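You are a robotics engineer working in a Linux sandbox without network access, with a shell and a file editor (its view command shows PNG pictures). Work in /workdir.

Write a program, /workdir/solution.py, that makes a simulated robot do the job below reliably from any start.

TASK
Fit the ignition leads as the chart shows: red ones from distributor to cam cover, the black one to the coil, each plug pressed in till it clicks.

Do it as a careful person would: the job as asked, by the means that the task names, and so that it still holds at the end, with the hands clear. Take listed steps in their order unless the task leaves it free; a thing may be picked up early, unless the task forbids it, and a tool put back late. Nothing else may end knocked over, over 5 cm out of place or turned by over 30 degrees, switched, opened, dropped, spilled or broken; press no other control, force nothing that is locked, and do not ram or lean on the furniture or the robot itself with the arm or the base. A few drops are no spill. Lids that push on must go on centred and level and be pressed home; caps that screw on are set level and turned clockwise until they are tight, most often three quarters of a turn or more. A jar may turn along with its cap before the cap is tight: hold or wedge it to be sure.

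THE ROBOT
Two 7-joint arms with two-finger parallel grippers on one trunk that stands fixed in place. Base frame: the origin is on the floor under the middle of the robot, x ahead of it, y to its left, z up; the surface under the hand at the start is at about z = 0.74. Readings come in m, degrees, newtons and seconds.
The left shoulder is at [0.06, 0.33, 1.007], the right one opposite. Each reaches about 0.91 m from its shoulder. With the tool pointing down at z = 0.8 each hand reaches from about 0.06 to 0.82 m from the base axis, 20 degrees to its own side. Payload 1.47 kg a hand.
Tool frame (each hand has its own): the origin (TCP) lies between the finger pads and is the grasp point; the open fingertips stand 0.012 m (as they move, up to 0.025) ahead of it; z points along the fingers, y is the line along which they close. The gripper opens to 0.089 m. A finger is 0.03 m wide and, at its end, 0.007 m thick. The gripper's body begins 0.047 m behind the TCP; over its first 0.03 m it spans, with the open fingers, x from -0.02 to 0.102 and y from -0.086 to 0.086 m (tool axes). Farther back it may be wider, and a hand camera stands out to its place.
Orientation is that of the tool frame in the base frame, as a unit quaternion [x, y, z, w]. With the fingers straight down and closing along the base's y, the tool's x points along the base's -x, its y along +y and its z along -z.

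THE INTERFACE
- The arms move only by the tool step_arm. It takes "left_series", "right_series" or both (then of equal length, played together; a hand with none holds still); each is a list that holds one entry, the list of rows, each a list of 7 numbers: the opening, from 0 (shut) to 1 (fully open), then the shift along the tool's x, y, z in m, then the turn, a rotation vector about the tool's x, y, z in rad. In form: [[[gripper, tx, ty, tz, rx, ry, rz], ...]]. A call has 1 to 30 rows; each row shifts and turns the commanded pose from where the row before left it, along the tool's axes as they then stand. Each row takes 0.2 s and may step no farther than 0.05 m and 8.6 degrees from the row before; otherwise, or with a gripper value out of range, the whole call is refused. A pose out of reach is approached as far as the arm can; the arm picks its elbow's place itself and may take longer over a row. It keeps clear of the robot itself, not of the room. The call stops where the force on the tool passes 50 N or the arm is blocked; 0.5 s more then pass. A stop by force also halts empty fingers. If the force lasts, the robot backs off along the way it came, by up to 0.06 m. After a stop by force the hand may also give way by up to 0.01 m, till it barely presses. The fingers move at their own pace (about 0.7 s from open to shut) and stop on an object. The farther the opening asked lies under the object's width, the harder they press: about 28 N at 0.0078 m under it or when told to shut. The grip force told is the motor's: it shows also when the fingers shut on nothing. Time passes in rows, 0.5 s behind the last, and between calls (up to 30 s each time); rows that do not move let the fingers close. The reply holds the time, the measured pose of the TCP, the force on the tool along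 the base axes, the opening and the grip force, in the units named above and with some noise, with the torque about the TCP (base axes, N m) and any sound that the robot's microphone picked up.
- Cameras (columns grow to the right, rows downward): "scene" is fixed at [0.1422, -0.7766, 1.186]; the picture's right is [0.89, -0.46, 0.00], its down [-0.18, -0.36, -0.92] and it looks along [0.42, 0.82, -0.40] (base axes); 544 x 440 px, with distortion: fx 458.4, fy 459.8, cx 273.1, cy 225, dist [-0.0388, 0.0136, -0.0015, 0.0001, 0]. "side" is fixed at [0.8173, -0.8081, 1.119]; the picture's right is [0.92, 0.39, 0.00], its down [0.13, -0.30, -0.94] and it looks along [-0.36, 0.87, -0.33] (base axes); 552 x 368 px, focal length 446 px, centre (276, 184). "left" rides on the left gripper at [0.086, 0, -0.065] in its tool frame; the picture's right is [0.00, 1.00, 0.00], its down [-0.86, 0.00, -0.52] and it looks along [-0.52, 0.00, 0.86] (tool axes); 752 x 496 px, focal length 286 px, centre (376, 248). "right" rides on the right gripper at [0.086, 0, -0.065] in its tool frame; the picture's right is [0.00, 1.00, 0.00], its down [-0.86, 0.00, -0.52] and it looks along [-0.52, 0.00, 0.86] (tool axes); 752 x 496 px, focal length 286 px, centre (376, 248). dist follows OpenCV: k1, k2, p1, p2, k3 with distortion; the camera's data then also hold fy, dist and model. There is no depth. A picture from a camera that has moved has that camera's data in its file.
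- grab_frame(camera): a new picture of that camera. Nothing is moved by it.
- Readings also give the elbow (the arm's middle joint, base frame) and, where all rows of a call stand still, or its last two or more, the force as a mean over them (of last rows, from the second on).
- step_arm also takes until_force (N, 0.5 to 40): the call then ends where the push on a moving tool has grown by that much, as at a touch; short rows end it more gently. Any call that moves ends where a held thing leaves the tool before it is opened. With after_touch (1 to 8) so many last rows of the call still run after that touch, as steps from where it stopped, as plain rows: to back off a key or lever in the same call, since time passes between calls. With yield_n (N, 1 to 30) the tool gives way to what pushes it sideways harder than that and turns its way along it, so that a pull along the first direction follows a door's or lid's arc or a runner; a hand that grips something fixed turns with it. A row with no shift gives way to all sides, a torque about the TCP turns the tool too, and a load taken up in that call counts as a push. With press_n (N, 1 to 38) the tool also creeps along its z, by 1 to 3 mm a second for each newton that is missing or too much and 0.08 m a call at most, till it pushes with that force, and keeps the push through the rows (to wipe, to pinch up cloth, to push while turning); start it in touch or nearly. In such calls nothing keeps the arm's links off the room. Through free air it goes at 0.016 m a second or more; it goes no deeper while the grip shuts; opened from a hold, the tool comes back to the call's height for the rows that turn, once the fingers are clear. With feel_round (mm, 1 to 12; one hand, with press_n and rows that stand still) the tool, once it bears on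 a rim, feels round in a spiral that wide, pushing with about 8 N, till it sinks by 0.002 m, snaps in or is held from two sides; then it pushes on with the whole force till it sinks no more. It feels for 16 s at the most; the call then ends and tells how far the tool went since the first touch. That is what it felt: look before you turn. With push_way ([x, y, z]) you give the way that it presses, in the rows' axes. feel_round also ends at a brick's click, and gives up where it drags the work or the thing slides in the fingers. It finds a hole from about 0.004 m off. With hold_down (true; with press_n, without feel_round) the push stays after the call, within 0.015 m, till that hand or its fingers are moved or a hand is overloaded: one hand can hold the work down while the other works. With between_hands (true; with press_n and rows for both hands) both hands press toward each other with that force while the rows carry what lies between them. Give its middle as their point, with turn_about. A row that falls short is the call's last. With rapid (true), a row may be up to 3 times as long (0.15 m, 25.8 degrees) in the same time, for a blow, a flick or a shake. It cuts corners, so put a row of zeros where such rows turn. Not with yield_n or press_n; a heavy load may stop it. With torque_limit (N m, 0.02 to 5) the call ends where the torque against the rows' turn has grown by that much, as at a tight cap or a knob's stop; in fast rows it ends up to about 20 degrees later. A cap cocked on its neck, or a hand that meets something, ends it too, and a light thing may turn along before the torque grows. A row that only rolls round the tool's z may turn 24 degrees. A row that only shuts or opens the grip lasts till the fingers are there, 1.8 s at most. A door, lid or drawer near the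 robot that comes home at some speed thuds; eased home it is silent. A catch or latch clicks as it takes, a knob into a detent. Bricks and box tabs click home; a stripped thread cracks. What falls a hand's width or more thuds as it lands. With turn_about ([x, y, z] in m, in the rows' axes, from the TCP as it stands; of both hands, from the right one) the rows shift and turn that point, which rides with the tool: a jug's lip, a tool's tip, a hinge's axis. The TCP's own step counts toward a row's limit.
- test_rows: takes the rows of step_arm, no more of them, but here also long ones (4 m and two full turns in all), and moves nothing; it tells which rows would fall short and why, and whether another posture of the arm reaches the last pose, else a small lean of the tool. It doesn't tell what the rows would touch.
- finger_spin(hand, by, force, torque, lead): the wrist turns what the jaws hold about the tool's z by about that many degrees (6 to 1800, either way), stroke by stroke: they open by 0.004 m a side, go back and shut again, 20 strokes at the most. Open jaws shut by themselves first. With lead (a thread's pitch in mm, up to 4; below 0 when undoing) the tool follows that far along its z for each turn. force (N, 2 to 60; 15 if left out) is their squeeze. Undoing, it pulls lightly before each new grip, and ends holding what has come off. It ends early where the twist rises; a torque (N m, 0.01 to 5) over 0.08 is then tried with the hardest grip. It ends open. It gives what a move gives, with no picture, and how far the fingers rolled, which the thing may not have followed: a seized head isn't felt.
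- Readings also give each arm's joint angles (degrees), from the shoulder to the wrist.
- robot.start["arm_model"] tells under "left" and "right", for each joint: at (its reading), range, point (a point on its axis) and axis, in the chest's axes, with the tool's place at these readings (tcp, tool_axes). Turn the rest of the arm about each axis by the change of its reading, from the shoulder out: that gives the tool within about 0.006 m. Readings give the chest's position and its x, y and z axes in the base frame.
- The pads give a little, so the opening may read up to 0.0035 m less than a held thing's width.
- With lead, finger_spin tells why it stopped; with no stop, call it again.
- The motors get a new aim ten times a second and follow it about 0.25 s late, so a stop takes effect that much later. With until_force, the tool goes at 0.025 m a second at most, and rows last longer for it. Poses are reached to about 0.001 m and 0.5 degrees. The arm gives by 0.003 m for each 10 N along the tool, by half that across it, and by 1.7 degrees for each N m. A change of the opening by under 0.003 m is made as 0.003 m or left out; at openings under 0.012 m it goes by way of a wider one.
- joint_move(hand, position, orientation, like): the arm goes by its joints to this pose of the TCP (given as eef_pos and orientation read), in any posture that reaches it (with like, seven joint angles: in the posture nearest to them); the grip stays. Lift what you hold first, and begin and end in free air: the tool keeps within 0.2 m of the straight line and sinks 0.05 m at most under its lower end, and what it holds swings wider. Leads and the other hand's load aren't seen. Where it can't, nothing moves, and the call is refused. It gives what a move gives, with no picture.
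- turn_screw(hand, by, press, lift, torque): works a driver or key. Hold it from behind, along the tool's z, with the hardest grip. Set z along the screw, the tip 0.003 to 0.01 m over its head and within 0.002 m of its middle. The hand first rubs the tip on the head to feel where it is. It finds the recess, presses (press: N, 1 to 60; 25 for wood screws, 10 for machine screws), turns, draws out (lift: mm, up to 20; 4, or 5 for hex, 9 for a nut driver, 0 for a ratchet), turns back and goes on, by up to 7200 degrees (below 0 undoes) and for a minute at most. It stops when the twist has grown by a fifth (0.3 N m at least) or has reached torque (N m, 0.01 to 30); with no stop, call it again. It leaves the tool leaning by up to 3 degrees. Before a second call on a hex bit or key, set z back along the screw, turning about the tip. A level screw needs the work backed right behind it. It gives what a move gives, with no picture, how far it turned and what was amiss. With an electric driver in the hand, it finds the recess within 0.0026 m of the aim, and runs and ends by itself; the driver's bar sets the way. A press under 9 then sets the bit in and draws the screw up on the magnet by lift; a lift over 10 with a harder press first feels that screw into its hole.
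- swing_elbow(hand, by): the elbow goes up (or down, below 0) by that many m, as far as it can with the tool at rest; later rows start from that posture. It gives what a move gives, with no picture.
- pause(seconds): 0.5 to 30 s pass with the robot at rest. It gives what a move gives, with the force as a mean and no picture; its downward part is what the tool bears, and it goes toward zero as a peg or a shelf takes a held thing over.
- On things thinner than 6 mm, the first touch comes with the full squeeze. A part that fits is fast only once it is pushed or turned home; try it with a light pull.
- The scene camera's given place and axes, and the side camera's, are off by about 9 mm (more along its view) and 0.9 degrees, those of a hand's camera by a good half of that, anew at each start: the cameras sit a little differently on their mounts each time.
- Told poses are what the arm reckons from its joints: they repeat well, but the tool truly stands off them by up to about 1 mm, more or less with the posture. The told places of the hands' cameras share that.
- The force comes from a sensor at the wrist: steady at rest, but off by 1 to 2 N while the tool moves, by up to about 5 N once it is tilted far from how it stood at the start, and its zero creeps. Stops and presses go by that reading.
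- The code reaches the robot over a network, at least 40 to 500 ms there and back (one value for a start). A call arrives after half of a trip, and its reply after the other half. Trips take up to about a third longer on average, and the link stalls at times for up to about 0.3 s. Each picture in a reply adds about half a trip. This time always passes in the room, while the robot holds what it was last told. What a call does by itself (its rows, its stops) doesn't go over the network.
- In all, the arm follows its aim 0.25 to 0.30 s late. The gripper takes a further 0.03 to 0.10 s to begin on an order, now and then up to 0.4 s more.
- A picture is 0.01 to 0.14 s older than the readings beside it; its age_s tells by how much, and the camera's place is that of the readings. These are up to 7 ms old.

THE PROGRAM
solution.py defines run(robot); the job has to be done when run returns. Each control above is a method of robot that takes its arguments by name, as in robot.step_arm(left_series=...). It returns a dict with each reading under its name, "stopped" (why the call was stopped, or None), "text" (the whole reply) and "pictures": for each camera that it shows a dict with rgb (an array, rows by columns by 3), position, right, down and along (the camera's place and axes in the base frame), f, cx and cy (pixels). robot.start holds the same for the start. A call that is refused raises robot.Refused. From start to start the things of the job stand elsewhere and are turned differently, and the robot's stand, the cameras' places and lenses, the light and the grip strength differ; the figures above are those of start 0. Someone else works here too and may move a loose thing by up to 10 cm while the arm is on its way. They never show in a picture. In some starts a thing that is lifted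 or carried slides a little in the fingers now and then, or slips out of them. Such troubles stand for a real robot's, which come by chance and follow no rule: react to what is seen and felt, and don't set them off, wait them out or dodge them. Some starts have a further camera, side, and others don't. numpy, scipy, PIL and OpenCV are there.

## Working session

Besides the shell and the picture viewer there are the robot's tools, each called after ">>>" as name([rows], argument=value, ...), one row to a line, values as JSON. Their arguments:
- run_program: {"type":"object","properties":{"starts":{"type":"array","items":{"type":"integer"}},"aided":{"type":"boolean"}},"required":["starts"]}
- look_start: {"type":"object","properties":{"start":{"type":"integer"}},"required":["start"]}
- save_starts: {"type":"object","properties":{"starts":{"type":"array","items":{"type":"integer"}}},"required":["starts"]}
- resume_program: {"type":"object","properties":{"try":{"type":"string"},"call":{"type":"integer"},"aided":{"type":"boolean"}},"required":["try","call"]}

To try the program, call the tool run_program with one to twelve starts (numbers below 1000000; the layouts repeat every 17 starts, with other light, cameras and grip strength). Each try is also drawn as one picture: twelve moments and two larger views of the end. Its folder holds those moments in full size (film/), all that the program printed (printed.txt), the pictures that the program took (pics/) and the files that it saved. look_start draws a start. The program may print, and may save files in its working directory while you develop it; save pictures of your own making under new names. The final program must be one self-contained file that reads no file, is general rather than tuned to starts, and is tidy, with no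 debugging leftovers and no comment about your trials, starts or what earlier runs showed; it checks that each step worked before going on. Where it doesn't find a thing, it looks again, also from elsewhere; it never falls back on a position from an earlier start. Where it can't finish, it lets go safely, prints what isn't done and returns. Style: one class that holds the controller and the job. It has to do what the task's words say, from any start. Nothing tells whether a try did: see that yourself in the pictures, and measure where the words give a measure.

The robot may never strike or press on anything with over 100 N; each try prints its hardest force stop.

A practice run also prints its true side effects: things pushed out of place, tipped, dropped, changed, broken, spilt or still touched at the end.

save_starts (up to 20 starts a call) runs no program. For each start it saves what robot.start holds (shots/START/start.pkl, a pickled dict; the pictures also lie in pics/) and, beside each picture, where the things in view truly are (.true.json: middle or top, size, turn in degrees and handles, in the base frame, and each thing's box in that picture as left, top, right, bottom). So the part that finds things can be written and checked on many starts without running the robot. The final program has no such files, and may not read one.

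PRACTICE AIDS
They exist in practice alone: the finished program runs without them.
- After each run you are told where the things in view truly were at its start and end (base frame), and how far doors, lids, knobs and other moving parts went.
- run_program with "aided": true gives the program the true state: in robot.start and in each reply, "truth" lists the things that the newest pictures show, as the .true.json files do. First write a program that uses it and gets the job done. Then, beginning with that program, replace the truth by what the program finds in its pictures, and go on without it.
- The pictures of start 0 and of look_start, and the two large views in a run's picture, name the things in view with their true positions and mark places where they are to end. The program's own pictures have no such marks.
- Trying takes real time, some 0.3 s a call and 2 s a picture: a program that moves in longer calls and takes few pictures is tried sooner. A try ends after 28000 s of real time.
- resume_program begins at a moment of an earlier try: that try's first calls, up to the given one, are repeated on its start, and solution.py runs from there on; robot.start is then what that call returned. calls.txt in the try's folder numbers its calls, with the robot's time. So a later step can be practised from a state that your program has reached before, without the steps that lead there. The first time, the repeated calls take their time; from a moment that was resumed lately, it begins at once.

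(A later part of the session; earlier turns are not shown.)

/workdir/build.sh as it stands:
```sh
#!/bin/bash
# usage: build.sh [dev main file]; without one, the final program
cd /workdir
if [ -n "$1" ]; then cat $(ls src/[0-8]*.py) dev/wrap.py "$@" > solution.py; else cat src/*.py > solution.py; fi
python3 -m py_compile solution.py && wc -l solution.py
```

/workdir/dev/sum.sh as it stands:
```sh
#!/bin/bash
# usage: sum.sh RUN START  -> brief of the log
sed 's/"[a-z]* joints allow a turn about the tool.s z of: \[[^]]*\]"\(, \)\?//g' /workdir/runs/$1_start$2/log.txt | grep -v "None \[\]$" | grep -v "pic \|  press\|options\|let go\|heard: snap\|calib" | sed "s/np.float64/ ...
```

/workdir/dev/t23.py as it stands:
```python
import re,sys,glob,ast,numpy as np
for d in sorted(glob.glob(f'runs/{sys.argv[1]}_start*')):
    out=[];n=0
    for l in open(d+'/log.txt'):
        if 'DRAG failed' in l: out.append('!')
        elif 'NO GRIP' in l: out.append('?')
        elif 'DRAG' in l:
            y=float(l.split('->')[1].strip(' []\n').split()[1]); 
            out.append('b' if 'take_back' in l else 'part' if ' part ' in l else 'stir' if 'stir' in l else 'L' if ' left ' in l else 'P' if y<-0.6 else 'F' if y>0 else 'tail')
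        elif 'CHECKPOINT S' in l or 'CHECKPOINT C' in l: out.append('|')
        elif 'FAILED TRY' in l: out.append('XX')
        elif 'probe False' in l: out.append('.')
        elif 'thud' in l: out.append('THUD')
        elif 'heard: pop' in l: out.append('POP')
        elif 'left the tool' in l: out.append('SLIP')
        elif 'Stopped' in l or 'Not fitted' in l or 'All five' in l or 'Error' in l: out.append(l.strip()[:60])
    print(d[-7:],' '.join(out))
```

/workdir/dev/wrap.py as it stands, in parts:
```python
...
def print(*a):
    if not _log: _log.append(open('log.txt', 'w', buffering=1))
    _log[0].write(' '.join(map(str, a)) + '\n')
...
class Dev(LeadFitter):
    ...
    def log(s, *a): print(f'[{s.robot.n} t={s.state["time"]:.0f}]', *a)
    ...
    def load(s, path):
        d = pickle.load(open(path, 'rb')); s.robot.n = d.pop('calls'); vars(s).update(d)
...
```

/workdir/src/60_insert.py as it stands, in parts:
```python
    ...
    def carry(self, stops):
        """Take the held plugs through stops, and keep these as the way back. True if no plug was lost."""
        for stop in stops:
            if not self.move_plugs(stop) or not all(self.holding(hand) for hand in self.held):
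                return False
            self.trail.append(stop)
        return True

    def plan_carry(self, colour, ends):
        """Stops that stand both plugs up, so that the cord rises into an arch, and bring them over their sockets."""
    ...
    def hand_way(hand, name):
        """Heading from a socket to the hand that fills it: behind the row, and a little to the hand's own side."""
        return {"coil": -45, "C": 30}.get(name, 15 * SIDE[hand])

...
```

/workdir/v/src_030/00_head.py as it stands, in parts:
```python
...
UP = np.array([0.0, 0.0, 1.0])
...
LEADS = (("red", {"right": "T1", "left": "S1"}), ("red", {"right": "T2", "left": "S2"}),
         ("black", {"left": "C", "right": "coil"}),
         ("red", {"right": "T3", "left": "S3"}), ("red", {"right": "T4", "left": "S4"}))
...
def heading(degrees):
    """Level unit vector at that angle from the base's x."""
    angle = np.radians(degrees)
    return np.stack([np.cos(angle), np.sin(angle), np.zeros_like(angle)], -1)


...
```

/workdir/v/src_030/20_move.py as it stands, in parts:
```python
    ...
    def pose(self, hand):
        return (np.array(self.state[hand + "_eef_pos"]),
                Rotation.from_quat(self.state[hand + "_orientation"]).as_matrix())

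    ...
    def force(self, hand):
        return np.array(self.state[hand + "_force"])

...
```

>>> run_program(starts=[1551,1568,1570,1567,1578,1583,1585,1573,1575,1581,1582,1571], aided=true)

```text
start 1551: the program ran to its end; ended at 1296 s after 852 calls; force stops 0; side effects: none; picture: runs/031_start1551/film.png
truly, at the start (base frame, m): red ignition lead middle [0.512, 0.058, 0.744]; red plug middle [0.503, 0.361, 0.748], turned -2.0 degrees; red plug middle [0.521, -0.245, 0.748], turned -1.0 degrees; red ignition lead middle [0.556, 0.089, 0.744]; red plug middle [0.538, 0.391, 0.748], turned -4.0 degrees; red plug middle [0.572, -0.214, 0.748], turned 0.0 degrees; red ignition lead middle [0.633, -0.027, 0.746]; red plug middle [0.752, 0.247, 0.748], turned 155.0 degrees; red plug middle [0.575, -0.323, 0.748], turned -8.0 degrees; red ignition lead middle [0.676, 0.051, 0.744]; red plug middle [0.639, 0.35, 0.748], turned -167.0 degrees; red plug middle [0.702, -0.25, 0.748], turned -173.0 degrees; black ignition lead middle [0.735, -0.108, 0.748]; black plug middle [0.695, 0.06, 0.748], turned -167.0 degrees; black plug middle [0.792, -0.271, 0.748], turned 20.0 degrees
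truly, at the end (base frame, m): red ignition lead middle [0.428, -0.033, 1.006]; red plug middle [0.428, 0.05, 0.851], turned -164.0 degrees; red plug middle [0.442, -0.127, 0.851], turned -18.0 degrees; red ignition lead middle [0.406, 0.042, 0.988]; red plug middle [0.428, 0.21, 0.851], turned -166.0 degrees; red plug middle [0.398, -0.127, 0.851], turned -5.0 degrees; red ignition lead middle [0.422, 0.02, 1.002]; red plug middle [0.428, 0.131, 0.851], turned -166.0 degrees; red plug middle [0.442, -0.083, 0.851], turned -19.0 degrees; red ignition lead middle [0.406, 0.103, 0.981]; red plug middle [0.428, 0.29, 0.851], turned -165.0 degrees; red plug middle [0.398, -0.083, 0.851], turned -18.0 degrees; black ignition lead middle [0.419, -0.174, 0.94]; black plug middle [0.42, -0.244, 0.852], turned -84.0 degrees; black plug middle [0.42, -0.105, 0.851], turned -103.0 degrees; ignition chart middle [0.824, 0.011, 0.904], turned -100.0 degrees

start 1568: the program ran to its end; ended at 1249 s after 845 calls; force stops 0; side effects: none; picture: runs/031_start1568/film.png
truly, at the start (base frame, m): red ignition lead middle [0.512, 0.058, 0.744]; red plug middle [0.503, 0.361, 0.748], turned -2.0 degrees; red plug middle [0.521, -0.245, 0.748], turned -1.0 degrees; red ignition lead middle [0.556, 0.089, 0.744]; red plug middle [0.538, 0.391, 0.748], turned -4.0 degrees; red plug middle [0.572, -0.214, 0.748], turned 0.0 degrees; red ignition lead middle [0.633, -0.027, 0.746]; red plug middle [0.752, 0.247, 0.748], turned 155.0 degrees; red plug middle [0.575, -0.323, 0.748], turned -8.0 degrees; red ignition lead middle [0.676, 0.051, 0.744]; red plug middle [0.639, 0.35, 0.748], turned -167.0 degrees; red plug middle [0.702, -0.25, 0.748],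 turned -173.0 degrees; black ignition lead middle [0.735, -0.108, 0.748]; black plug middle [0.695, 0.06, 0.748], turned -167.0 degrees; black plug middle [0.792, -0.271, 0.748], turned 20.0 degrees
truly, at the end (base frame, m): red ignition lead middle [0.432, -0.032, 1.006]; red plug middle [0.428, 0.05, 0.851], turned -165.0 degrees; red plug middle [0.442, -0.126, 0.851], turned -15.0 degrees; red ignition lead middle [0.407, 0.042, 0.988]; red plug middle [0.428, 0.21, 0.851], turned -164.0 degrees; red plug middle [0.398, -0.127, 0.851], turned -16.0 degrees; red ignition lead middle [0.426, 0.019, 1.002]; red plug middle [0.428, 0.13, 0.851], turned -169.0 degrees; red plug middle [0.442, -0.083, 0.851], turned -15.0 degrees; red ignition lead middle [0.407, 0.103, 0.981]; red plug middle [0.428, 0.29, 0.851], turned -164.0 degrees; red plug middle [0.398, -0.083, 0.851], turned -16.0 degrees; black ignition lead middle [0.414, -0.174, 0.941]; black plug middle [0.42, -0.105, 0.851], turned -152.0 degrees; black plug middle [0.42, -0.245, 0.851], turned -45.0 degrees; ignition chart middle [0.824, 0.011, 0.904], turned -100.0 degrees

start 1570: the program ran to its end; ended at 1464 s after 934 calls; force stops 0; side effects: none; picture: runs/031_start1570/film.png
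truly, at the start (base frame, m): red ignition lead middle [0.54, -0.087, 0.746]; red plug middle [0.561, 0.213, 0.748], turned -177.0 degrees; red plug middle [0.486, -0.384, 0.748], turned -14.0 degrees; red ignition lead middle [0.555, 0.016, 0.749]; red plug middle [0.549, 0.317, 0.748], turned -6.0 degrees; red plug middle [0.546, -0.285, 0.748], turned -6.0 degrees; red ignition lead middle [0.571, 0.134, 0.751]; red plug middle [0.591, 0.435, 0.748], turned -5.0 degrees; red plug middle [0.585, -0.166, 0.749], turned -166.0 degrees; red ignition lead middle [0.783, -0.042, 0.745]; red plug middle [0.814, 0.259, 0.748], turned -7.0 degrees; red plug middle [0.753, -0.344, 0.748], turned 175.0 degrees; black ignition lead middle [0.722, -0.09, 0.744]; black plug middle [0.753, 0.08, 0.748], turned 180.0 degrees; black plug middle [0.691, -0.261, 0.748], turned -165.0 degrees
truly, at the end (base frame, m): red ignition lead middle [0.48, -0.033, 1.006]; red plug middle [0.478, 0.05, 0.851], turned -163.0 degrees; red plug middle [0.492, -0.127, 0.851], turned -10.0 degrees; red ignition lead middle [0.473, 0.025, 1.002]; red plug middle [0.478, 0.13, 0.851], turned -162.0 degrees; red plug middle [0.492, -0.083, 0.851], turned -18.0 degrees; red ignition lead middle [0.459, 0.043, 0.989]; red plug middle [0.478, 0.21, 0.851], turned 11.0 degrees; red plug middle [0.448, -0.127, 0.851], turned 174.0 degrees; red ignition lead middle [0.455, 0.103, 0.981]; red plug middle [0.478, 0.29, 0.851], turned -162.0 degrees; red plug middle [0.448, -0.083, 0.851], turned -24.0 degrees; black ignition lead middle [0.465, -0.175, 0.941]; black plug middle [0.47, -0.105, 0.851], turned -149.0 degrees; black plug middle [0.47, -0.245, 0.851], turned -48.0 degrees

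start 1567: the program ran to its end; ended at 1031 s after 812 calls; force stops 0; side effects: none; picture: runs/031_start1567/film.png
truly, at the start (base frame, m): red ignition lead middle [0.517, -0.016, 0.747]; red plug middle [0.63, 0.254, 0.759], turned 38.0 degrees; red plug middle [0.517, -0.311, 0.748], turned -166.0 degrees; red ignition lead middle [0.641, -0.048, 0.748]; red plug middle [0.657, 0.254, 0.749], turned -14.0 degrees; red plug middle [0.602, -0.348, 0.748], turned 173.0 degrees; red ignition lead middle [0.529, 0.109, 0.744]; red plug middle [0.536, 0.411, 0.748], turned -7.0 degrees; red plug middle [0.501, -0.191, 0.748], turned -13.0 degrees; red ignition lead middle [0.636, -0.012, 0.744]; red plug middle [0.631, 0.29, 0.748], turned 176.0 degrees; red plug middle [0.67, -0.313, 0.748], turned 7.0 degrees; black ignition lead middle [0.684, -0.013, 0.744]; black plug middle [0.679, 0.16, 0.748], turned -19.0 degrees; black plug middle [0.708, -0.184, 0.748], turned -158.0 degrees; ignition chart middle [0.803, -0.039, 0.904], turned -85.0 degrees
truly, at the end (base frame, m): red ignition lead middle [0.435, -0.035, 1.006]; red plug middle [0.428, 0.05, 0.851], turned -166.0 degrees; red plug middle [0.442, -0.127, 0.851], turned -8.0 degrees; red ignition lead middle [0.416, 0.041, 0.989]; red plug middle [0.428, 0.21, 0.851], turned 13.0 degrees; red plug middle [0.398, -0.127, 0.851], turned 167.0 degrees; red ignition lead middle [0.43, 0.018, 1.002]; red plug middle [0.428, 0.13, 0.851], turned -166.0 degrees; red plug middle [0.442, -0.083, 0.851], turned -16.0 degrees; red ignition lead middle [0.406, 0.104, 0.981]; red plug middle [0.428, 0.29, 0.851], turned -165.0 degrees; red plug middle [0.398, -0.083, 0.851],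 turned -19.0 degrees; black ignition lead middle [0.417, -0.173, 0.941]; black plug middle [0.42, -0.105, 0.851], turned -147.0 degrees; black plug middle [0.42, -0.245, 0.851], turned -46.0 degrees; ignition chart middle [0.803, -0.039, 0.904], turned -85.0 degrees

start 1578: the program ran to its end; ended at 1355 s after 885 calls; force stops 0; side effects: none; picture: runs/031_start1578/film.png
truly, at the start (base frame, m): red ignition lead middle [0.457, -0.073, 0.744]; red plug middle [0.42, 0.227, 0.748], turned 5.0 degrees; red plug middle [0.493, -0.374, 0.748], turned -168.0 degrees; red ignition lead middle [0.399, 0.096, 0.744]; red plug middle [0.386, 0.399, 0.748], turned -172.0 degrees; red plug middle [0.403, -0.207, 0.748], turned -178.0 degrees; red ignition lead middle [0.597, -0.066, 0.744]; red plug middle [0.56, 0.232, 0.748], turned 14.0 degrees; red plug middle [0.589, -0.367, 0.748], turned 177.0 degrees; red ignition lead middle [0.558, 0.079, 0.75]; red plug middle [0.508, 0.375, 0.748], turned 178.0 degrees; red plug middle [0.65, -0.209, 0.749], turned -31.0 degrees; black ignition lead middle [0.534, -0.119, 0.749]; black plug middle [0.645, 0.013, 0.749], turned -40.0 degrees; black plug middle [0.41, -0.239, 0.748], turned 132.0 degrees; ignition chart middle [0.741, 0.055, 0.904], turned -96.0 degrees
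truly, at the end (base frame, m): red ignition lead middle [0.326, 0.027, 1.004]; red plug middle [0.328, 0.13, 0.851], turned -151.0 degrees; red plug middle [0.342, -0.083, 0.851], turned -15.0 degrees; red ignition lead middle [0.331, -0.036, 1.005]; red plug middle [0.327, 0.05, 0.851], turned -164.0 degrees; red plug middle [0.341, -0.127, 0.851], turned -17.0 degrees; red ignition lead middle [0.305, 0.041, 0.988]; red plug middle [0.327, 0.21, 0.851], turned -164.0 degrees; red plug middle [0.298, -0.127, 0.851], turned -21.0 degrees; red ignition lead middle [0.309, 0.105, 0.981]; red plug middle [0.327, 0.29, 0.851], turned 14.0 degrees; red plug middle [0.298, -0.083, 0.851], turned 168.0 degrees; black ignition lead middle [0.316, -0.175, 0.941]; black plug middle [0.32, -0.105, 0.851], turned -149.0 degrees; black plug middle [0.32, -0.245, 0.851], turned -31.0 degrees; ignition chart middle [0.741, 0.055, 0.904], turned -96.0 degrees

start 1583: the program ran to its end; ended at 1200 s after 906 calls; force stops 0; side effects: none; picture: runs/031_start1583/film.png
truly, at the start (base frame, m): red ignition lead middle [0.634, -0.002, 0.749]; red plug middle [0.78, 0.258, 0.753], turned -104.0 degrees; red plug middle [0.576, -0.29, 0.748], turned -174.0 degrees; red ignition lead middle [0.55, 0.135, 0.744]; red plug middle [0.555, 0.436, 0.748], turned -173.0 degrees; red plug middle [0.521, -0.166, 0.748], turned 177.0 degrees; red ignition lead middle [0.738, -0.083, 0.749]; red plug middle [0.735, 0.215, 0.749], turned 6.0 degrees; red plug middle [0.809, -0.375, 0.749], turned -142.0 degrees; red ignition lead middle [0.694, 0.143, 0.744]; red plug middle [0.711, 0.442, 0.748], turned -174.0 degrees; red plug middle [0.663, -0.157,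 0.748], turned -179.0 degrees; black ignition lead middle [0.76, -0.033, 0.745]; black plug middle [0.725, 0.136, 0.748], turned -168.0 degrees; black plug middle [0.799, -0.202, 0.748], turned 10.0 degrees
truly, at the end (base frame, m): red ignition lead middle [0.479, 0.016, 1.006]; red plug middle [0.478, 0.1, 0.851], turned -166.0 degrees; red plug middle [0.491, -0.077, 0.851], turned -12.0 degrees; red ignition lead middle [0.459, 0.093, 0.988]; red plug middle [0.478, 0.26, 0.851], turned -162.0 degrees; red plug middle [0.448, -0.077, 0.851], turned -20.0 degrees; red ignition lead middle [0.463, 0.155, 0.982]; red plug middle [0.478, 0.34, 0.851], turned 14.0 degrees; red plug middle [0.448, -0.033, 0.851], turned 173.0 degrees; red ignition lead middle [0.475, 0.067, 1.003]; red plug middle [0.478, 0.181, 0.851], turned -167.0 degrees; red plug middle [0.492, -0.033, 0.852], turned -1.0 degrees; black ignition lead middle [0.465, -0.124, 0.941]; black plug middle [0.47, -0.055, 0.851], turned -149.0 degrees; black plug middle [0.47, -0.195, 0.851], turned -56.0 degrees; ignition chart middle [0.899, 0.104, 0.904], turned -78.0 degrees

start 1585: the program ran to its end; ended at 1309 s after 802 calls; force stops 0; side effects: none; picture: runs/031_start1585/film.png
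truly, at the start (base frame, m): red ignition lead middle [0.512, 0.058, 0.744]; red plug middle [0.503, 0.361, 0.748], turned -2.0 degrees; red plug middle [0.521, -0.245, 0.748], turned -1.0 degrees; red ignition lead middle [0.556, 0.089, 0.744]; red plug middle [0.538, 0.391, 0.748], turned -4.0 degrees; red plug middle [0.572, -0.214, 0.748], turned 0.0 degrees; red ignition lead middle [0.633, -0.027, 0.746]; red plug middle [0.752, 0.247, 0.748], turned 155.0 degrees; red plug middle [0.575, -0.323, 0.748], turned -8.0 degrees; red ignition lead middle [0.676, 0.051, 0.744]; red plug middle [0.639, 0.35, 0.748], turned -167.0 degrees; red plug middle [0.702, -0.25, 0.748], turned -173.0 degrees; black ignition lead middle [0.735, -0.108, 0.748]; black plug middle [0.695, 0.06, 0.748], turned -167.0 degrees; black plug middle [0.792, -0.271, 0.748], turned 20.0 degrees
truly, at the end (base frame, m): red ignition lead middle [0.431, -0.032, 1.006]; red plug middle [0.428, 0.05, 0.851], turned -166.0 degrees; red plug middle [0.441, -0.127, 0.851], turned -14.0 degrees; red ignition lead middle [0.407, 0.043, 0.988]; red plug middle [0.428, 0.21, 0.851], turned -164.0 degrees; red plug middle [0.398, -0.127, 0.851], turned -16.0 degrees; red ignition lead middle [0.426, 0.019, 1.002]; red plug middle [0.428, 0.13, 0.851], turned -163.0 degrees; red plug middle [0.442, -0.083, 0.851], turned -21.0 degrees; red ignition lead middle [0.407, 0.103, 0.981]; red plug middle [0.428, 0.29, 0.851], turned -165.0 degrees; red plug middle [0.398, -0.083, 0.851], turned -15.0 degrees; black ignition lead middle [0.416, -0.173, 0.941]; black plug middle [0.42, -0.104, 0.851], turned -153.0 degrees; black plug middle [0.42, -0.245, 0.851], turned -45.0 degrees; ignition chart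 middle [0.824, 0.011, 0.904], turned -100.0 degrees

start 1573: the program ran to its end; ended at 1058 s after 885 calls; force stops 0; side effects: none; picture: runs/031_start1573/film.png
truly, at the start (base frame, m): red ignition lead middle [0.558, -0.031, 0.744]; red plug middle [0.545, 0.269, 0.748], turned -168.0 degrees; red plug middle [0.524, -0.331, 0.748], turned 167.0 degrees; red ignition lead middle [0.603, 0.166, 0.744]; red plug middle [0.588, 0.468, 0.748], turned -4.0 degrees; red plug middle [0.616, -0.137, 0.748], turned -1.0 degrees; red ignition lead middle [0.711, -0.021, 0.744]; red plug middle [0.746, 0.28, 0.748], turned -163.0 degrees; red plug middle [0.676, -0.322, 0.748], turned -14.0 degrees; red ignition lead middle [0.667, 0.151, 0.744]; red plug middle [0.662, 0.454, 0.748], turned -169.0 degrees; red plug middle [0.671, -0.152, 0.748], turned -136.0 degrees; black ignition lead middle [0.746, -0.098, 0.744]; black plug middle [0.761, 0.074, 0.748], turned -175.0 degrees; black plug middle [0.733, -0.271, 0.748], turned -159.0 degrees
truly, at the end (base frame, m): red ignition lead middle [0.483, 0.016, 1.006]; red plug middle [0.478, 0.1, 0.851], turned -163.0 degrees; red plug middle [0.491, -0.077, 0.851], turned -15.0 degrees; red ignition lead middle [0.478, 0.073, 1.002]; red plug middle [0.478, 0.18, 0.851], turned -163.0 degrees; red plug middle [0.492, -0.033, 0.851], turned -19.0 degrees; red ignition lead middle [0.457, 0.092, 0.988]; red plug middle [0.478, 0.26, 0.851], turned -166.0 degrees; red plug middle [0.448, -0.076, 0.851], turned -18.0 degrees; red ignition lead middle [0.458, 0.153, 0.981]; red plug middle [0.478, 0.34, 0.851], turned -163.0 degrees; red plug middle [0.448, -0.033, 0.851], turned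 -20.0 degrees; black ignition lead middle [0.466, -0.124, 0.941]; black plug middle [0.47, -0.055, 0.851], turned -151.0 degrees; black plug middle [0.47, -0.195, 0.852], turned -44.0 degrees

start 1575: the program ran to its end; ended at 1106 s after 899 calls; force stops 0; side effects: none; picture: runs/031_start1575/film.png
truly, at the start (base frame, m): red ignition lead middle [0.516, 0.024, 0.747]; red plug middle [0.527, 0.324, 0.761], turned 134.0 degrees; red plug middle [0.476, -0.275, 0.748], turned -10.0 degrees; red ignition lead middle [0.53, 0.142, 0.748]; red plug middle [0.501, 0.442, 0.749], turned -167.0 degrees; red plug middle [0.56, -0.159, 0.748], turned 8.0 degrees; red ignition lead middle [0.602, -0.036, 0.745]; red plug middle [0.693, 0.25, 0.75], turned -120.0 degrees; red plug middle [0.553, -0.334, 0.748], turned -13.0 degrees; red ignition lead middle [0.661, 0.108, 0.744]; red plug middle [0.679, 0.41, 0.748], turned -7.0 degrees; red plug middle [0.626, -0.193, 0.748], turned -9.0 degrees; black ignition lead middle [0.675, -0.117, 0.744]; black plug middle [0.718, 0.051, 0.748], turned -163.0 degrees; black plug middle [0.632, -0.285, 0.748], turned -174.0 degrees
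truly, at the end (base frame, m): red ignition lead middle [0.407, 0.044, 0.988]; red plug middle [0.428, 0.21, 0.851], turned -167.0 degrees; red plug middle [0.398, -0.127, 0.851], turned -5.0 degrees; red ignition lead middle [0.427, 0.024, 1.002]; red plug middle [0.428, 0.131, 0.851], turned -163.0 degrees; red plug middle [0.442, -0.083, 0.851], turned -29.0 degrees; red ignition lead middle [0.432, -0.041, 1.004]; red plug middle [0.428, 0.05, 0.851], turned -164.0 degrees; red plug middle [0.442, -0.127, 0.851], turned -21.0 degrees; red ignition lead middle [0.406, 0.103, 0.981]; red plug middle [0.428, 0.29, 0.851], turned -159.0 degrees; red plug middle [0.398, -0.083, 0.851], turned -18.0 degrees; black ignition lead middle [0.415, -0.174, 0.941]; black plug middle [0.42, -0.105, 0.851], turned -152.0 degrees; black plug middle [0.42, -0.245, 0.851], turned -43.0 degrees

start 1581: the program ran to its end; ended at 986 s after 834 calls; force stops 0; side effects: none; picture: runs/031_start1581/film.png
truly, at the start (base frame, m): red ignition lead middle [0.649, -0.08, 0.755]; red plug middle [0.743, 0.207, 0.749], turned 164.0 degrees; red plug middle [0.575, -0.374, 0.748], turned -12.0 degrees; red ignition lead middle [0.547, 0.122, 0.744]; red plug middle [0.521, 0.424, 0.748], turned -2.0 degrees; red plug middle [0.572, -0.18, 0.748], turned 2.0 degrees; red ignition lead middle [0.532, 0.038, 0.744]; red plug middle [0.5, 0.339, 0.748], turned -141.0 degrees; red plug middle [0.562, -0.263, 0.748], turned -2.0 degrees; red ignition lead middle [0.634, 0.027, 0.744]; red plug middle [0.641, 0.329, 0.748], turned 175.0 degrees; red plug middle [0.632, -0.277, 0.748], turned 0.0 degrees; black ignition lead middle [0.705, -0.1, 0.744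]; black plug middle [0.688, 0.072, 0.748], turned -174.0 degrees; black plug middle [0.724, -0.272, 0.748], turned 4.0 degrees
truly, at the end (base frame, m): red ignition lead middle [0.426, 0.025, 1.003]; red plug middle [0.442, -0.083, 0.851], turned -13.0 degrees; red ignition lead middle [0.407, 0.043, 0.987]; red plug middle [0.428, 0.21, 0.851], turned -174.0 degrees; red plug middle [0.398, -0.127, 0.851], turned -8.0 degrees; red ignition lead middle [0.43, -0.042, 1.004]; red plug middle [0.428, 0.05, 0.851], turned -166.0 degrees; red plug middle [0.441, -0.127, 0.851], turned -17.0 degrees; red ignition lead middle [0.406, 0.103, 0.981]; red plug middle [0.428, 0.29, 0.851], turned -169.0 degrees; red plug middle [0.398, -0.083, 0.851], turned -12.0 degrees; black ignition lead middle [0.422, -0.176, 0.94]; black plug middle [0.42, -0.105, 0.851], turned 45.0 degrees; black plug middle [0.42, -0.245, 0.851], turned 121.0 degrees

start 1582: the program ran to its end; ended at 1175 s after 870 calls; force stops 0; side effects: none; picture: runs/031_start1582/film.png
truly, at the start (base frame, m): red ignition lead middle [0.471, -0.025, 0.748]; red plug middle [0.469, 0.277, 0.748], turned 1.0 degrees; red plug middle [0.483, -0.328, 0.748], turned -175.0 degrees; red ignition lead middle [0.472, 0.099, 0.748]; red plug middle [0.528, 0.395, 0.748], turned 166.0 degrees; red plug middle [0.436, -0.202, 0.748], turned -10.0 degrees; red ignition lead middle [0.547, -0.045, 0.744]; red plug middle [0.562, 0.258, 0.748], turned -158.0 degrees; red plug middle [0.532, -0.348, 0.748], turned -10.0 degrees; red ignition lead middle [0.654, 0.032, 0.745]; red plug middle [0.653, 0.334, 0.748], turned 0.0 degrees; red plug middle [0.644, -0.272, 0.748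], turned 176.0 degrees; black ignition lead middle [0.616, -0.05, 0.744]; black plug middle [0.628, 0.123, 0.748], turned -166.0 degrees; black plug middle [0.606, -0.222, 0.748], turned -159.0 degrees; ignition chart middle [0.747, -0.017, 0.904], turned -93.0 degrees
truly, at the end (base frame, m): red ignition lead middle [0.383, -0.034, 1.006]; red plug middle [0.378, 0.05, 0.851], turned -150.0 degrees; red plug middle [0.392, -0.127, 0.851], turned -31.0 degrees; red ignition lead middle [0.376, 0.026, 1.002]; red plug middle [0.378, 0.13, 0.851], turned -166.0 degrees; red plug middle [0.392, -0.083, 0.851], turned -16.0 degrees; red ignition lead middle [0.354, 0.041, 0.988]; red plug middle [0.378, 0.21, 0.851], turned -165.0 degrees; red plug middle [0.348, -0.127, 0.851], turned -19.0 degrees; red ignition lead middle [0.356, 0.104, 0.981]; red plug middle [0.378, 0.29, 0.851], turned -162.0 degrees; red plug middle [0.348, -0.083, 0.851], turned -20.0 degrees; black ignition lead middle [0.366, -0.174, 0.941]; black plug middle [0.37, -0.105, 0.851], turned -150.0 degrees; black plug middle [0.37, -0.245, 0.851], turned -44.0 degrees; ignition chart middle [0.747, -0.017, 0.904], turned -93.0 degrees

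start 1571: the program ran to its end; ended at 1113 s after 849 calls; force stops 0; side effects: none; picture: runs/031_start1571/film.png
truly, at the start (base frame, m): red ignition lead middle [0.554, -0.046, 0.744]; red plug middle [0.517, 0.254, 0.748], turned 5.0 degrees; red plug middle [0.583, -0.348, 0.748], turned -173.0 degrees; red ignition lead middle [0.494, 0.115, 0.744]; red plug middle [0.491, 0.418, 0.748], turned -7.0 degrees; red plug middle [0.496, -0.188, 0.748], turned -3.0 degrees; red ignition lead middle [0.6, 0.031, 0.744]; red plug middle [0.59, 0.333, 0.748], turned -179.0 degrees; red plug middle [0.652, -0.265, 0.748], turned -161.0 degrees; red ignition lead middle [0.551, 0.057, 0.746]; red plug middle [0.549, 0.36, 0.748], turned -180.0 degrees; red plug middle [0.545, -0.247, 0.748], turned -3.0 degrees; black ignition lead middle [0.683, -0.063, 0.744]; black plug middle [0.676, 0.109, 0.748], turned -167.0 degrees; black plug middle [0.691, -0.236, 0.748], turned -152.0 degrees; ignition chart middle [0.786, 0.037, 0.904], turned -90.0 degrees
truly, at the end (base frame, m): red ignition lead middle [0.429, 0.024, 1.003]; red plug middle [0.428, 0.13, 0.851], turned -164.0 degrees; red plug middle [0.442, -0.083, 0.851], turned -17.0 degrees; red ignition lead middle [0.434, -0.036, 1.005]; red plug middle [0.428, 0.05, 0.851], turned -163.0 degrees; red plug middle [0.442, -0.127, 0.851], turned -17.0 degrees; red ignition lead middle [0.405, 0.103, 0.981]; red plug middle [0.428, 0.29, 0.851], turned -163.0 degrees; red plug middle [0.398, -0.083, 0.851], turned -19.0 degrees; red ignition lead middle [0.406, 0.042, 0.989]; red plug middle [0.428, 0.21, 0.851], turned -163.0 degrees; red plug middle [0.398, -0.126, 0.851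], turned -22.0 degrees; black ignition lead middle [0.415, -0.175, 0.941]; black plug middle [0.42, -0.105, 0.851], turned -149.0 degrees; black plug middle [0.42, -0.245, 0.851], turned -47.0 degrees; ignition chart middle [0.786, 0.037, 0.904], turned -90.0 degrees
```

```bash
cd /workdir; cp -r src v/src_031; python3 dev/t23.py 031; echo; grep -A4 "seat coil" runs/031_start1551/log.txt | grep "press\|probe" | cut -c1-260; grep "tilt right" runs/031_start1551/log.txt; echo; grep "  press" runs/031_start1568/log.txt | cut -c1-220; echo; tail -3 runs/031_start1581/log.txt; grep -A4 "seat S3" runs/031_start1581/log.txt | cut -c1-220
```

```text
art1551 P P P P ! stir P tail L | F L | F L | F L | F L | All five leads are fitted.
art1567 P P P b P L | F L | F L | F L | F L | All five leads are fitted.
art1568 P P P P b b tail L | F L | F L | F L | F L | All five leads are fitted.
art1570 P ? b ? b b b ! b P P P L | F L | F L tail L . | F L | F L | All five leads are fitted.
art1571 P P P b b P P . . . | F L | F L | F L | F L | All five leads are fitted.
art1573 P P P P tail L | F L | F L . . . . | F L | F L | All five leads are fitted.
art1575 P P P b b b b P P tail L | F L | F L | F L | F L | All five leads are fitted.
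art1578 P P b P b b P b . . . . . | F L | F L | F L | F L | All five leads are fitted.
art1581 P P P b P P | F L . | F L . . . | F L | F L | All five leads are fitted.
art1582 P b b b P P P tail L | F L | F L | F L | F L | All five leads are fitted.
art1583 P b b b b P P P b b | F L | F L | F L . . | F L | All five leads are fitted.
art1585 P P P P tail L | F L | F L | F L | F L | All five leads are fitted.

[587 t=900]   press 1.1:1 2.0:4 2.7:6 3.0:8 5.3:7 5.8:9 5.8:13 5.8:18 5.9:20 6.1:22 6.7:24 7.2:28 7.4:28 8.1:31 8.3:32 11.9:26* 12.0:2
[587 t=900] probe True depth 12.0
[274 t=449] tilt right [ 0.6033 -0.2654  0.7505] 2.2 -91 3
[401 t=640] tilt right [ 0.5693 -0.2632  0.7502] 1.6 -95 3
[532 t=832] tilt right [ 0.6471 -0.1007  0.7503] 33.9 -68 2
[666 t=1028] tilt right [ 0.5627 -0.2651  0.7503] 1.7 -96 3
[789 t=1215] tilt right [ 0.554  -0.2627  0.7508] 2.0 -97 3

[303 t=473]   press 1.0:0 2.3:0 4.0:2 4.9:4 5.5:5 7.9:3 8.7:5 9.3:8 10.0:10 10.1:11 10.8:14 12.9:12 14.7:11* 15.2:15 15.2:18 15.2:2
[324 t=496]   press 2.2:1 2.5:3 2.6:6 2.9:10 6.7:3 8.1:5 8.6:7 9.1:9 9.6:12 10.4:14 13.5:10* 14.7:11 14.7:13 14.7:17 14.6:4
[429 t=656]   press 2.4:0 2.7:1 4.2:3 4.9:5 7.0:3 8.0:5 8.5:7 9.2:9 9.7:12 10.5:14 13.3:11* 14.4:10 14.5:15 14.5:17 14.4:1
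[450 t=680]   press 1.9:0 3.0:2 4.2:4 4.7:5 5.6:6 7.4:4 8.2:6 9.0:8 9.4:11 10.2:14 10.7:16 14.3:10* 14.4:12 14.5:17 14.4:1
[559 t=840]   press 1.6:0 2.1:2 3.0:4 3.9:5 6.5:4 6.6:5 7.5:7 7.9:9 8.3:11 8.7:12 9.2:14 9.6:15 13.2:11* 13.3:14 13.4:16 13.5:19 13.4:3
[579 t=862]   press 2.0:1 3.2:2 3.9:4 6.0:4 7.2:4 7.5:5 8.3:8 8.8:10 9.3:12 9.8:15 12.8:10* 13.8:13 13.8:15 13.9:21 13.8:2
[687 t=1024]   press 2.5:-0 3.0:1 4.1:3 5.2:4 7.6:3 8.5:4 8.9:7 9.6:9 10.1:11 10.6:13 11.1:15 14.4:11* 14.8:13 14.9:16 14.9:-1
[708 t=1048]   press 2.0:0 2.7:2 3.8:4 4.7:6 6.7:3 7.3:4 8.1:7 8.9:9 9.2:12 9.6:14 10.0:15 13.7:11* 13.8:14 13.9:19 13.9:2
[817 t=1213]   press 2.4:-0 3.7:1 4.5:2 5.4:4 6.1:6 8.7:4 9.1:6 9.8:9 10.2:10 10.8:12 11.3:13 14.5:10* 15.0:12 15.3:16 15.4:18 15.3:2
[837 t=1235]   press 2.2:0 3.5:2 4.4:4 4.9:4 5.6:6 8.1:5 8.6:6 8.9:8 9.3:10 9.8:12 10.4:14 10.9:16 14.7:11* 14.7:15 14.7:17 14.8:3

[834 t=985] pic 158 right 
[834 t=985] EMPTY set()
All five leads are fitted.
[679 t=802] seat S3
[680 t=802] pic 136 left 
   [693 t=814.6] step_arm None ['heard: snap']
[697 t=818]   press 1.2:1 1.4:5 3.1:3 4.0:6 6.3:4 7.1:6 7.6:9 7.9:10 8.8:14 8.9:14 12.6:10* 13.1:11 13.1:14 13.3:19 13.2:-2
[697 t=818] probe True depth 13.2
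```

```bash
cd /workdir; for d in runs/031_start*; do s=${d##*start}; echo "$s: failed tries $(grep -c 'FAILED TRY' $d/log.txt), near $(grep -c NEAR $d/log.txt), refused $(grep -c REFUSED $d/log.txt), dragfail $(grep -c 'DRAG failed' $d/log.txt), nogrip $(grep -c 'NO GRIP' $d/log.txt), probes missed $(grep -c 'probe False' $d/log.txt)"; sed 's/"[a-z]* joints allow a turn about the tool.s z of: \[[^]]*\]"\(, \)\?//g' $d/log.txt | grep '^   \[' | grep -v "None \[\]$" | grep -v "heard: snap" | cut -c1-200 | head -5; done
```

```text
1551: failed tries 0, near 1, refused 0, dragfail 1, nogrip 0, probes missed 0
1567: failed tries 0, near 0, refused 0, dragfail 0, nogrip 0, probes missed 0
1568: failed tries 0, near 0, refused 0, dragfail 0, nogrip 0, probes missed 0
1570: failed tries 0, near 1, refused 0, dragfail 1, nogrip 2, probes missed 1
1571: failed tries 0, near 0, refused 0, dragfail 0, nogrip 0, probes missed 3
1573: failed tries 0, near 0, refused 0, dragfail 0, nogrip 0, probes missed 4
   [748 t=887.9] step_arm None ['right hand out of reach, approached as far as the arm can: row 7 (row 7: the arm is stretched; short by 0.019 m and 0.0 degrees)']
1575: failed tries 0, near 0, refused 0, dragfail 0, nogrip 0, probes missed 0
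1578: failed tries 0, near 1, refused 0, dragfail 0, nogrip 0, probes missed 5
1581: failed tries 0, near 0, refused 0, dragfail 0, nogrip 0, probes missed 4
1582: failed tries 0, near 0, refused 0, dragfail 0, nogrip 0, probes missed 0
1583: failed tries 0, near 1, refused 0, dragfail 0, nogrip 0, probes missed 2
   [763 t=1017.3] step_arm None ['right hand out of reach, approached as far as the arm can: row 7 (row 7: the arm is stretched; short by 0.015 m and 0.0 degrees)']
1585: failed tries 0, near 0, refused 0, dragfail 0, nogrip 0, probes missed 0
```

View /workdir/runs/031_start1581/film.png

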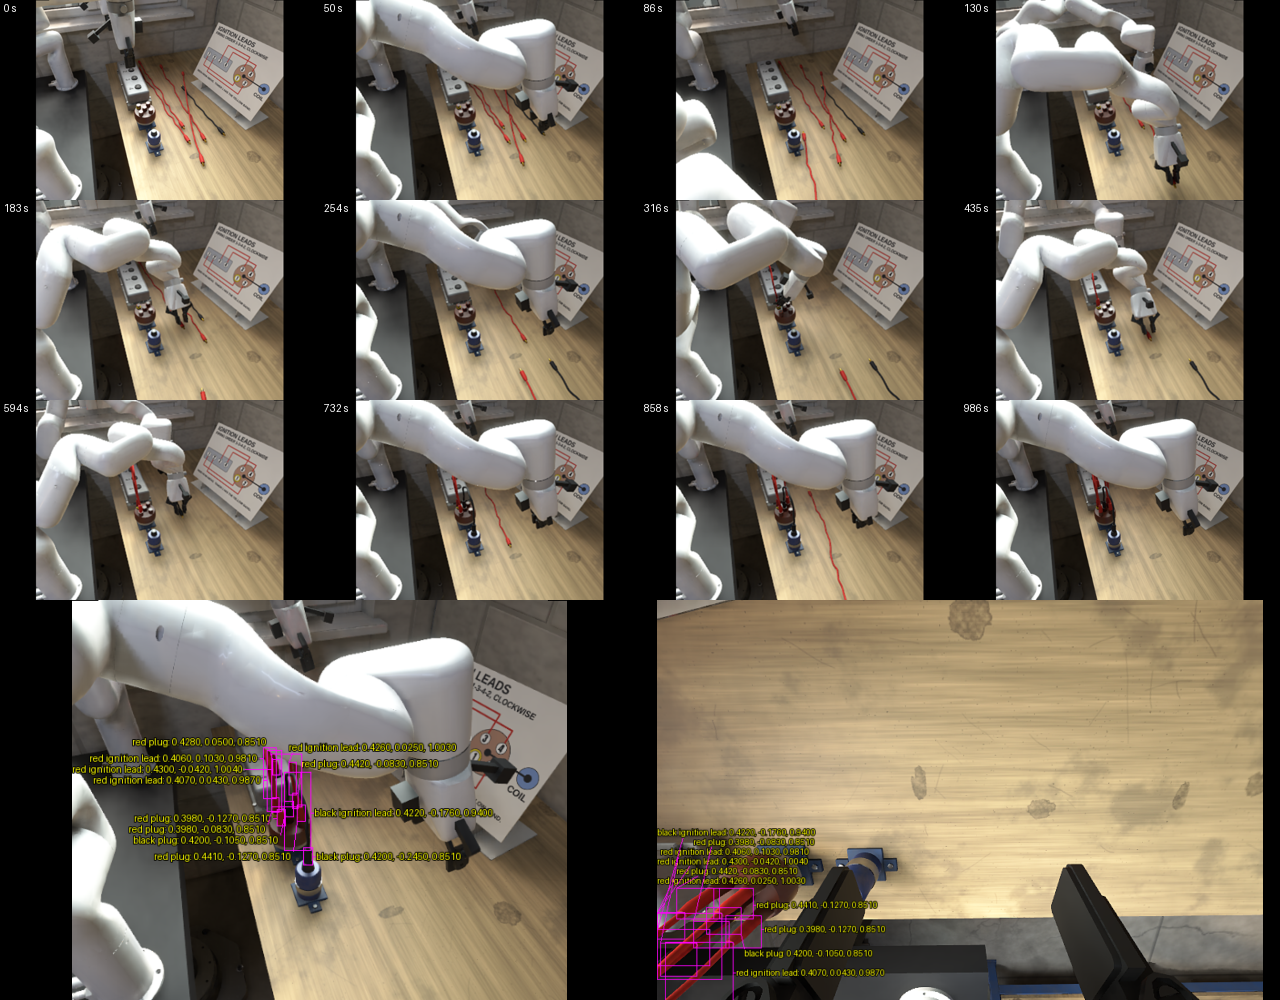

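```bash
cd /workdir; python3 - <<'E'
import pickle,glob
for p in sorted(glob.glob('runs/031_start1581/view_*.pkl'))[-4:]:
    v=pickle.load(open(p,'rb'))
    print(p[-7:-4], v['hand'], [t['centre'] for t in v['truth'] if 'plug' in t['name'] and abs(t['centre'][1]-0.13)<0.01])
E
grep -n "CHECKPOINT both2\|seat coil\|seat C" runs/031_start1551/log.txt; for s in 1573 1583; do dev/sum.sh 031 $s 150 | grep -B4 -A5 "out of reach"; echo; done; grep -h NEAR runs/031_start*/log.txt; python3 - <<'E'
import re,glob,collections
pk=[]
for d in sorted(glob.glob('/workdir/runs/031_start*')):
    name=None
    for l in open(d+'/log.txt'):
        m=re.search(r'\] seat (\w+)',l)
        if m: name=m.group(1); k=0
        if '  press' in l:
            t=l.split('press ')[1].split(); k+=1
            if '*' in l:
                i=[j for j,x in enumerate(t) if '*' in x][0]; pk.append((max(float(x.split(':')[1].rstrip('*')) for x in t[:i]),d[-4:],name))
                if k>1: print(d[-4:],name,'probe',k)
            else: print('   miss',d[-4:],name,' '.join(t))
print(sorted(collections.Counter(p[0] for p in pk).items())); print(sorted(pk)[-8:])
E
```

```text
155 right [[0.428, 0.13, 0.851]]
156 left [[0.428, 0.13, 0.851]]
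157 left [[0.428, 0.13, 0.851]]
158 right [[0.428, 0.13, 0.851]]
287:[538 t=841] CHECKPOINT both2 calls 538
288:[543 t=850] seat C
293:[564 t=874] seat coil
[704 t=848] seat T3
[726 t=867] probe True depth 14.5
[726 t=867] seat S3
[746 t=885] probe True depth 14.5
   [748 t=887.9] step_arm None [right hand out of reach,approached as far as the arm can: row 7 (row 7: the arm is stretched; short by 0.019 m and 0.0
[752 t=895] CHECKPOINT S3 calls 752
[756 t=897] scan [(r,0.48,-0.49,78)]
[756 t=897] DRAG drag_best lay_out right red [ 0.48 -0.49] -> [0.62 0.12]
[759 t=902] approach right red [ 0.4846 -0.4893] moved 6
[764 t=909] take right True [ 0.4792 -0.5155  0.7678] dz 2.1 open 0.027 lift 0.0 lean 40 cost 0.0 -> 0.0165

[729 t=983] probe True depth 14.9
[729 t=983] seat S3
[739 t=993] probe False depth 3.1
[761 t=1014] probe True depth 14.9
   [763 t=1017.3] step_arm None [right hand out of reach,approached as far as the arm can: row 7 (row 7: the arm is stretched; short by 0.015 m and 0.
[767 t=1025] CHECKPOINT S3 calls 767
[771 t=1028] scan [(r,0.52,-0.53,66)]
[771 t=1028] DRAG drag_best lay_out right red [ 0.52 -0.53] -> [0.62 0.11]
[774 t=1033] approach right red [ 0.5168 -0.5321] moved 3
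[782 t=1043] take right True [ 0.5061 -0.5502  0.7678] dz 1.5 open 0.027 lift 0.0 lean 40 cost 0.0 -> 0.0164

[169 t=280] NEAR right 3.2 [0.691 0.037 0.763] ['take', 'shut_on', 'shut_on', 'shift']
[111 t=214] NEAR left 3.9 [ 0.532 -0.037  0.768] ['take', 'shut_on', 'shut_on', 'shift']
[146 t=254] NEAR left -2.0 [0.612 0.039 0.774] ['drag', 'let_go', 'let_go', 'set_opening']
[178 t=283] NEAR right 1.7 [ 0.529 -0.158  0.769] ['take', 'shut_on', 'shut_on', 'shift']
   miss 1570 C 0.3:3 0.5:5 0.7:7 0.6:10 0.8:12 -0.6:1
1570 C probe 2
   miss 1571 T1 0.9:4 1.1:8 1.1:10 1.3:14 1.0:0
   miss 1571 T1 0.5:3 0.7:8 0.8:10 0.8:14 0.4:1
1571 T1 probe 3
   miss 1571 S1 1.5:1 1.9:5 2.0:7 2.3:10 2.5:12 1.6:0
1571 S1 probe 2
   miss 1573 coil 1.8:0 3.3:2 3.8:4 3.9:5 5.3:9 6.8:7 7.5:10 7.5:13 7.6:15 7.8:19 8.0:22 8.4:23 9.2:26 9.5:27 9.9:31 10.1:34 10.0:-2
   miss 1573 coil 1.0:4 1.1:6 1.3:10 1.4:12 0.4:1
   miss 1573 coil 1.7:0 2.7:0 3.7:3 4.1:5 4.7:7 5.2:9 7.6:7 7.6:10 7.7:15 7.8:16 8.1:18 8.7:23 8.8:23 9.2:27 9.6:30 10.0:32 10.4:34 10.2:-2
   miss 1573 coil 1.2:3 1.4:5 1.6:10 1.7:12 0.9:0
1573 coil probe 5
   miss 1578 S1 0.8:2 1.0:6 1.2:9 1.3:14 1.1:5
   miss 1578 S1 1.7:1 1.9:6 2.2:9 2.3:11 2.8:0
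   miss 1578 S1 0.5:5 0.7:9 0.8:12 0.5:4
   miss 1578 S1 0.7:3 0.8:6 0.9:9 1.1:14 0.7:4
   miss 1578 S1 0.7:3 0.9:6 1.0:9 1.1:14 0.9:4
1578 S1 probe 6
   miss 1581 S2 0.2:5 0.3:8 0.4:10 0.5:14 0.4:0
1581 S2 probe 2
   miss 1581 C -0.1:4 0.1:8 0.2:10 0.3:11 1.2:1
   miss 1581 C -0.5:6 -0.4:8 -0.3:10 -0.1:12 -0.3:3
   miss 1581 C 0.3:4 0.5:8 0.6:9 0.8:11 0.8:12 1.6:1
1581 C probe 4
   miss 1583 T3 1.9:0 2.9:1 3.1:4 3.2:6 3.4:9 3.6:11 3.7:1
1583 T3 probe 2
   miss 1583 S3 1.9:0 2.5:2 2.7:5 2.9:8 3.1:12 3.1:3
1583 S3 probe 2
[(13.0, 5), (14.0, 21), (15.0, 36), (16.0, 33), (17.0, 7), (18.0, 5), (19.0, 5), (20.0, 3), (22.0, 1), (23.0, 2), (31.0, 1), (32.0, 1)]
[(20.0, '1551', 'T4'), (20.0, '1575', 'T3'), (20.0, '1583', 'T3'), (22.0, '1581', 'T1'), (23.0, '1578', 'S1'), (23.0, '1583', 'S3'), (31.0, '1573', 'coil'), (32.0, '1551', 'coil')]
```

```bash
cd /workdir; cat > dev/m_j.py <<'E'
T0 = time.time(); LIMIT = 90
RESUME = None
FILM = ('scene',)
class Jam(Dev):
    def take_reply(s, reply):
        Dev.take_reply(s, reply); t = getattr(s, 'trace', None)
        if t:
            hand = t[0]; f = s.force(hand) - t[2]; m = np.array(s.state[hand + '_moment']) - s.m0
            about = m - np.cross(s.sockets[s.name] - s.pose(hand)[0], f)
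            B = np.array([heading(s.way), heading(s.way + 90), UP])
            s.log('    depth', round((t[1] - s.pose(hand)[0][2]) * 1000, 1), 'F', (B @ f).round(1), 'M tcp', (B @ m).round(3), 'M pin', (B @ about).round(3))
    def seat(s, hand, name):
        s.name, s.way = name, s.hand_way(hand, name); return Dev.seat(s, hand, name)
    def press_home(s, hand, level):
        s.m0 = np.array(s.state[hand + '_moment']); return Dev.press_home(s, hand, level)
def run(robot):
    try:
        F = Jam(robot)
        colour, ends = LEADS[len(F.fitted)]
        F.carry(F.plan_carry(colour, ends))
        for hand, name in ends.items(): F.seat(hand, name)
    except Exception:
        print(traceback.format_exc())
E
./build.sh dev/m_j.py; grep -n "CHECKPOINT both2" runs/031_start1573/log.txt; grep "tilt" runs/031_start1573/log.txt | sed -n 5,6p
```

```text
1652 solution.py
256:[498 t=615] CHECKPOINT both2 calls 498
[477 t=589] tilt left [0.6208 0.2559 0.7478] -2.8 90 3
[492 t=608] tilt right [ 0.6154 -0.0767  0.7475] 15.7 -92 2
```

>>> resume_program(try="031_start1551", call=538, aided=true)

```text
start 1551: the program ran to its end; ended at 900 s after 49 calls; force stops 0; side effects: ht black a is still touched; ht black b is still touched; picture: runs/032_start1551/film.png
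truly, at the start (base frame, m): red ignition lead middle [0.512, 0.058, 0.744]; red plug middle [0.503, 0.361, 0.748], turned -2.0 degrees; red plug middle [0.521, -0.245, 0.748], turned -1.0 degrees; red ignition lead middle [0.556, 0.089, 0.744]; red plug middle [0.538, 0.391, 0.748], turned -4.0 degrees; red plug middle [0.572, -0.214, 0.748], turned 0.0 degrees; red ignition lead middle [0.633, -0.027, 0.746]; red plug middle [0.752, 0.247, 0.748], turned 155.0 degrees; red plug middle [0.575, -0.323, 0.748], turned -8.0 degrees; red ignition lead middle [0.676, 0.051, 0.744]; red plug middle [0.639, 0.35, 0.748], turned -167.0 degrees; red plug middle [0.702, -0.25, 0.748], turned -173.0 degrees; black ignition lead middle [0.735, -0.108, 0.748]; black plug middle [0.695, 0.06, 0.748], turned -167.0 degrees; black plug middle [0.792, -0.271, 0.748], turned 20.0 degrees
truly, at the end (base frame, m): red ignition lead middle [0.368, -0.828, 0.744]; red plug middle [0.417, -0.529, 0.748], turned -11.0 degrees; red plug middle [0.352, -1.129, 0.748], turned -173.0 degrees; red ignition lead middle [0.406, 0.043, 0.988]; red plug middle [0.428, 0.21, 0.851], turned -166.0 degrees; red plug middle [0.398, -0.127, 0.851], turned -5.0 degrees; red ignition lead middle [0.454, -0.767, 0.744]; red plug middle [0.508, -0.469, 0.748], turned -9.0 degrees; red plug middle [0.432, -1.067, 0.748], turned -176.0 degrees; red ignition lead middle [0.405, 0.103, 0.981]; red plug middle [0.428, 0.29, 0.851], turned -165.0 degrees; red plug middle [0.398, -0.083, 0.851], turned -18.0 degrees; black ignition lead middle [0.417, -0.173, 0.94]; black plug middle [0.419, -0.244, 0.852], turned -85.0 degrees; black plug middle [0.421, -0.104, 0.851], turned -103.0 degrees; ignition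 chart middle [0.824, 0.011, 0.904], turned -100.0 degrees
```

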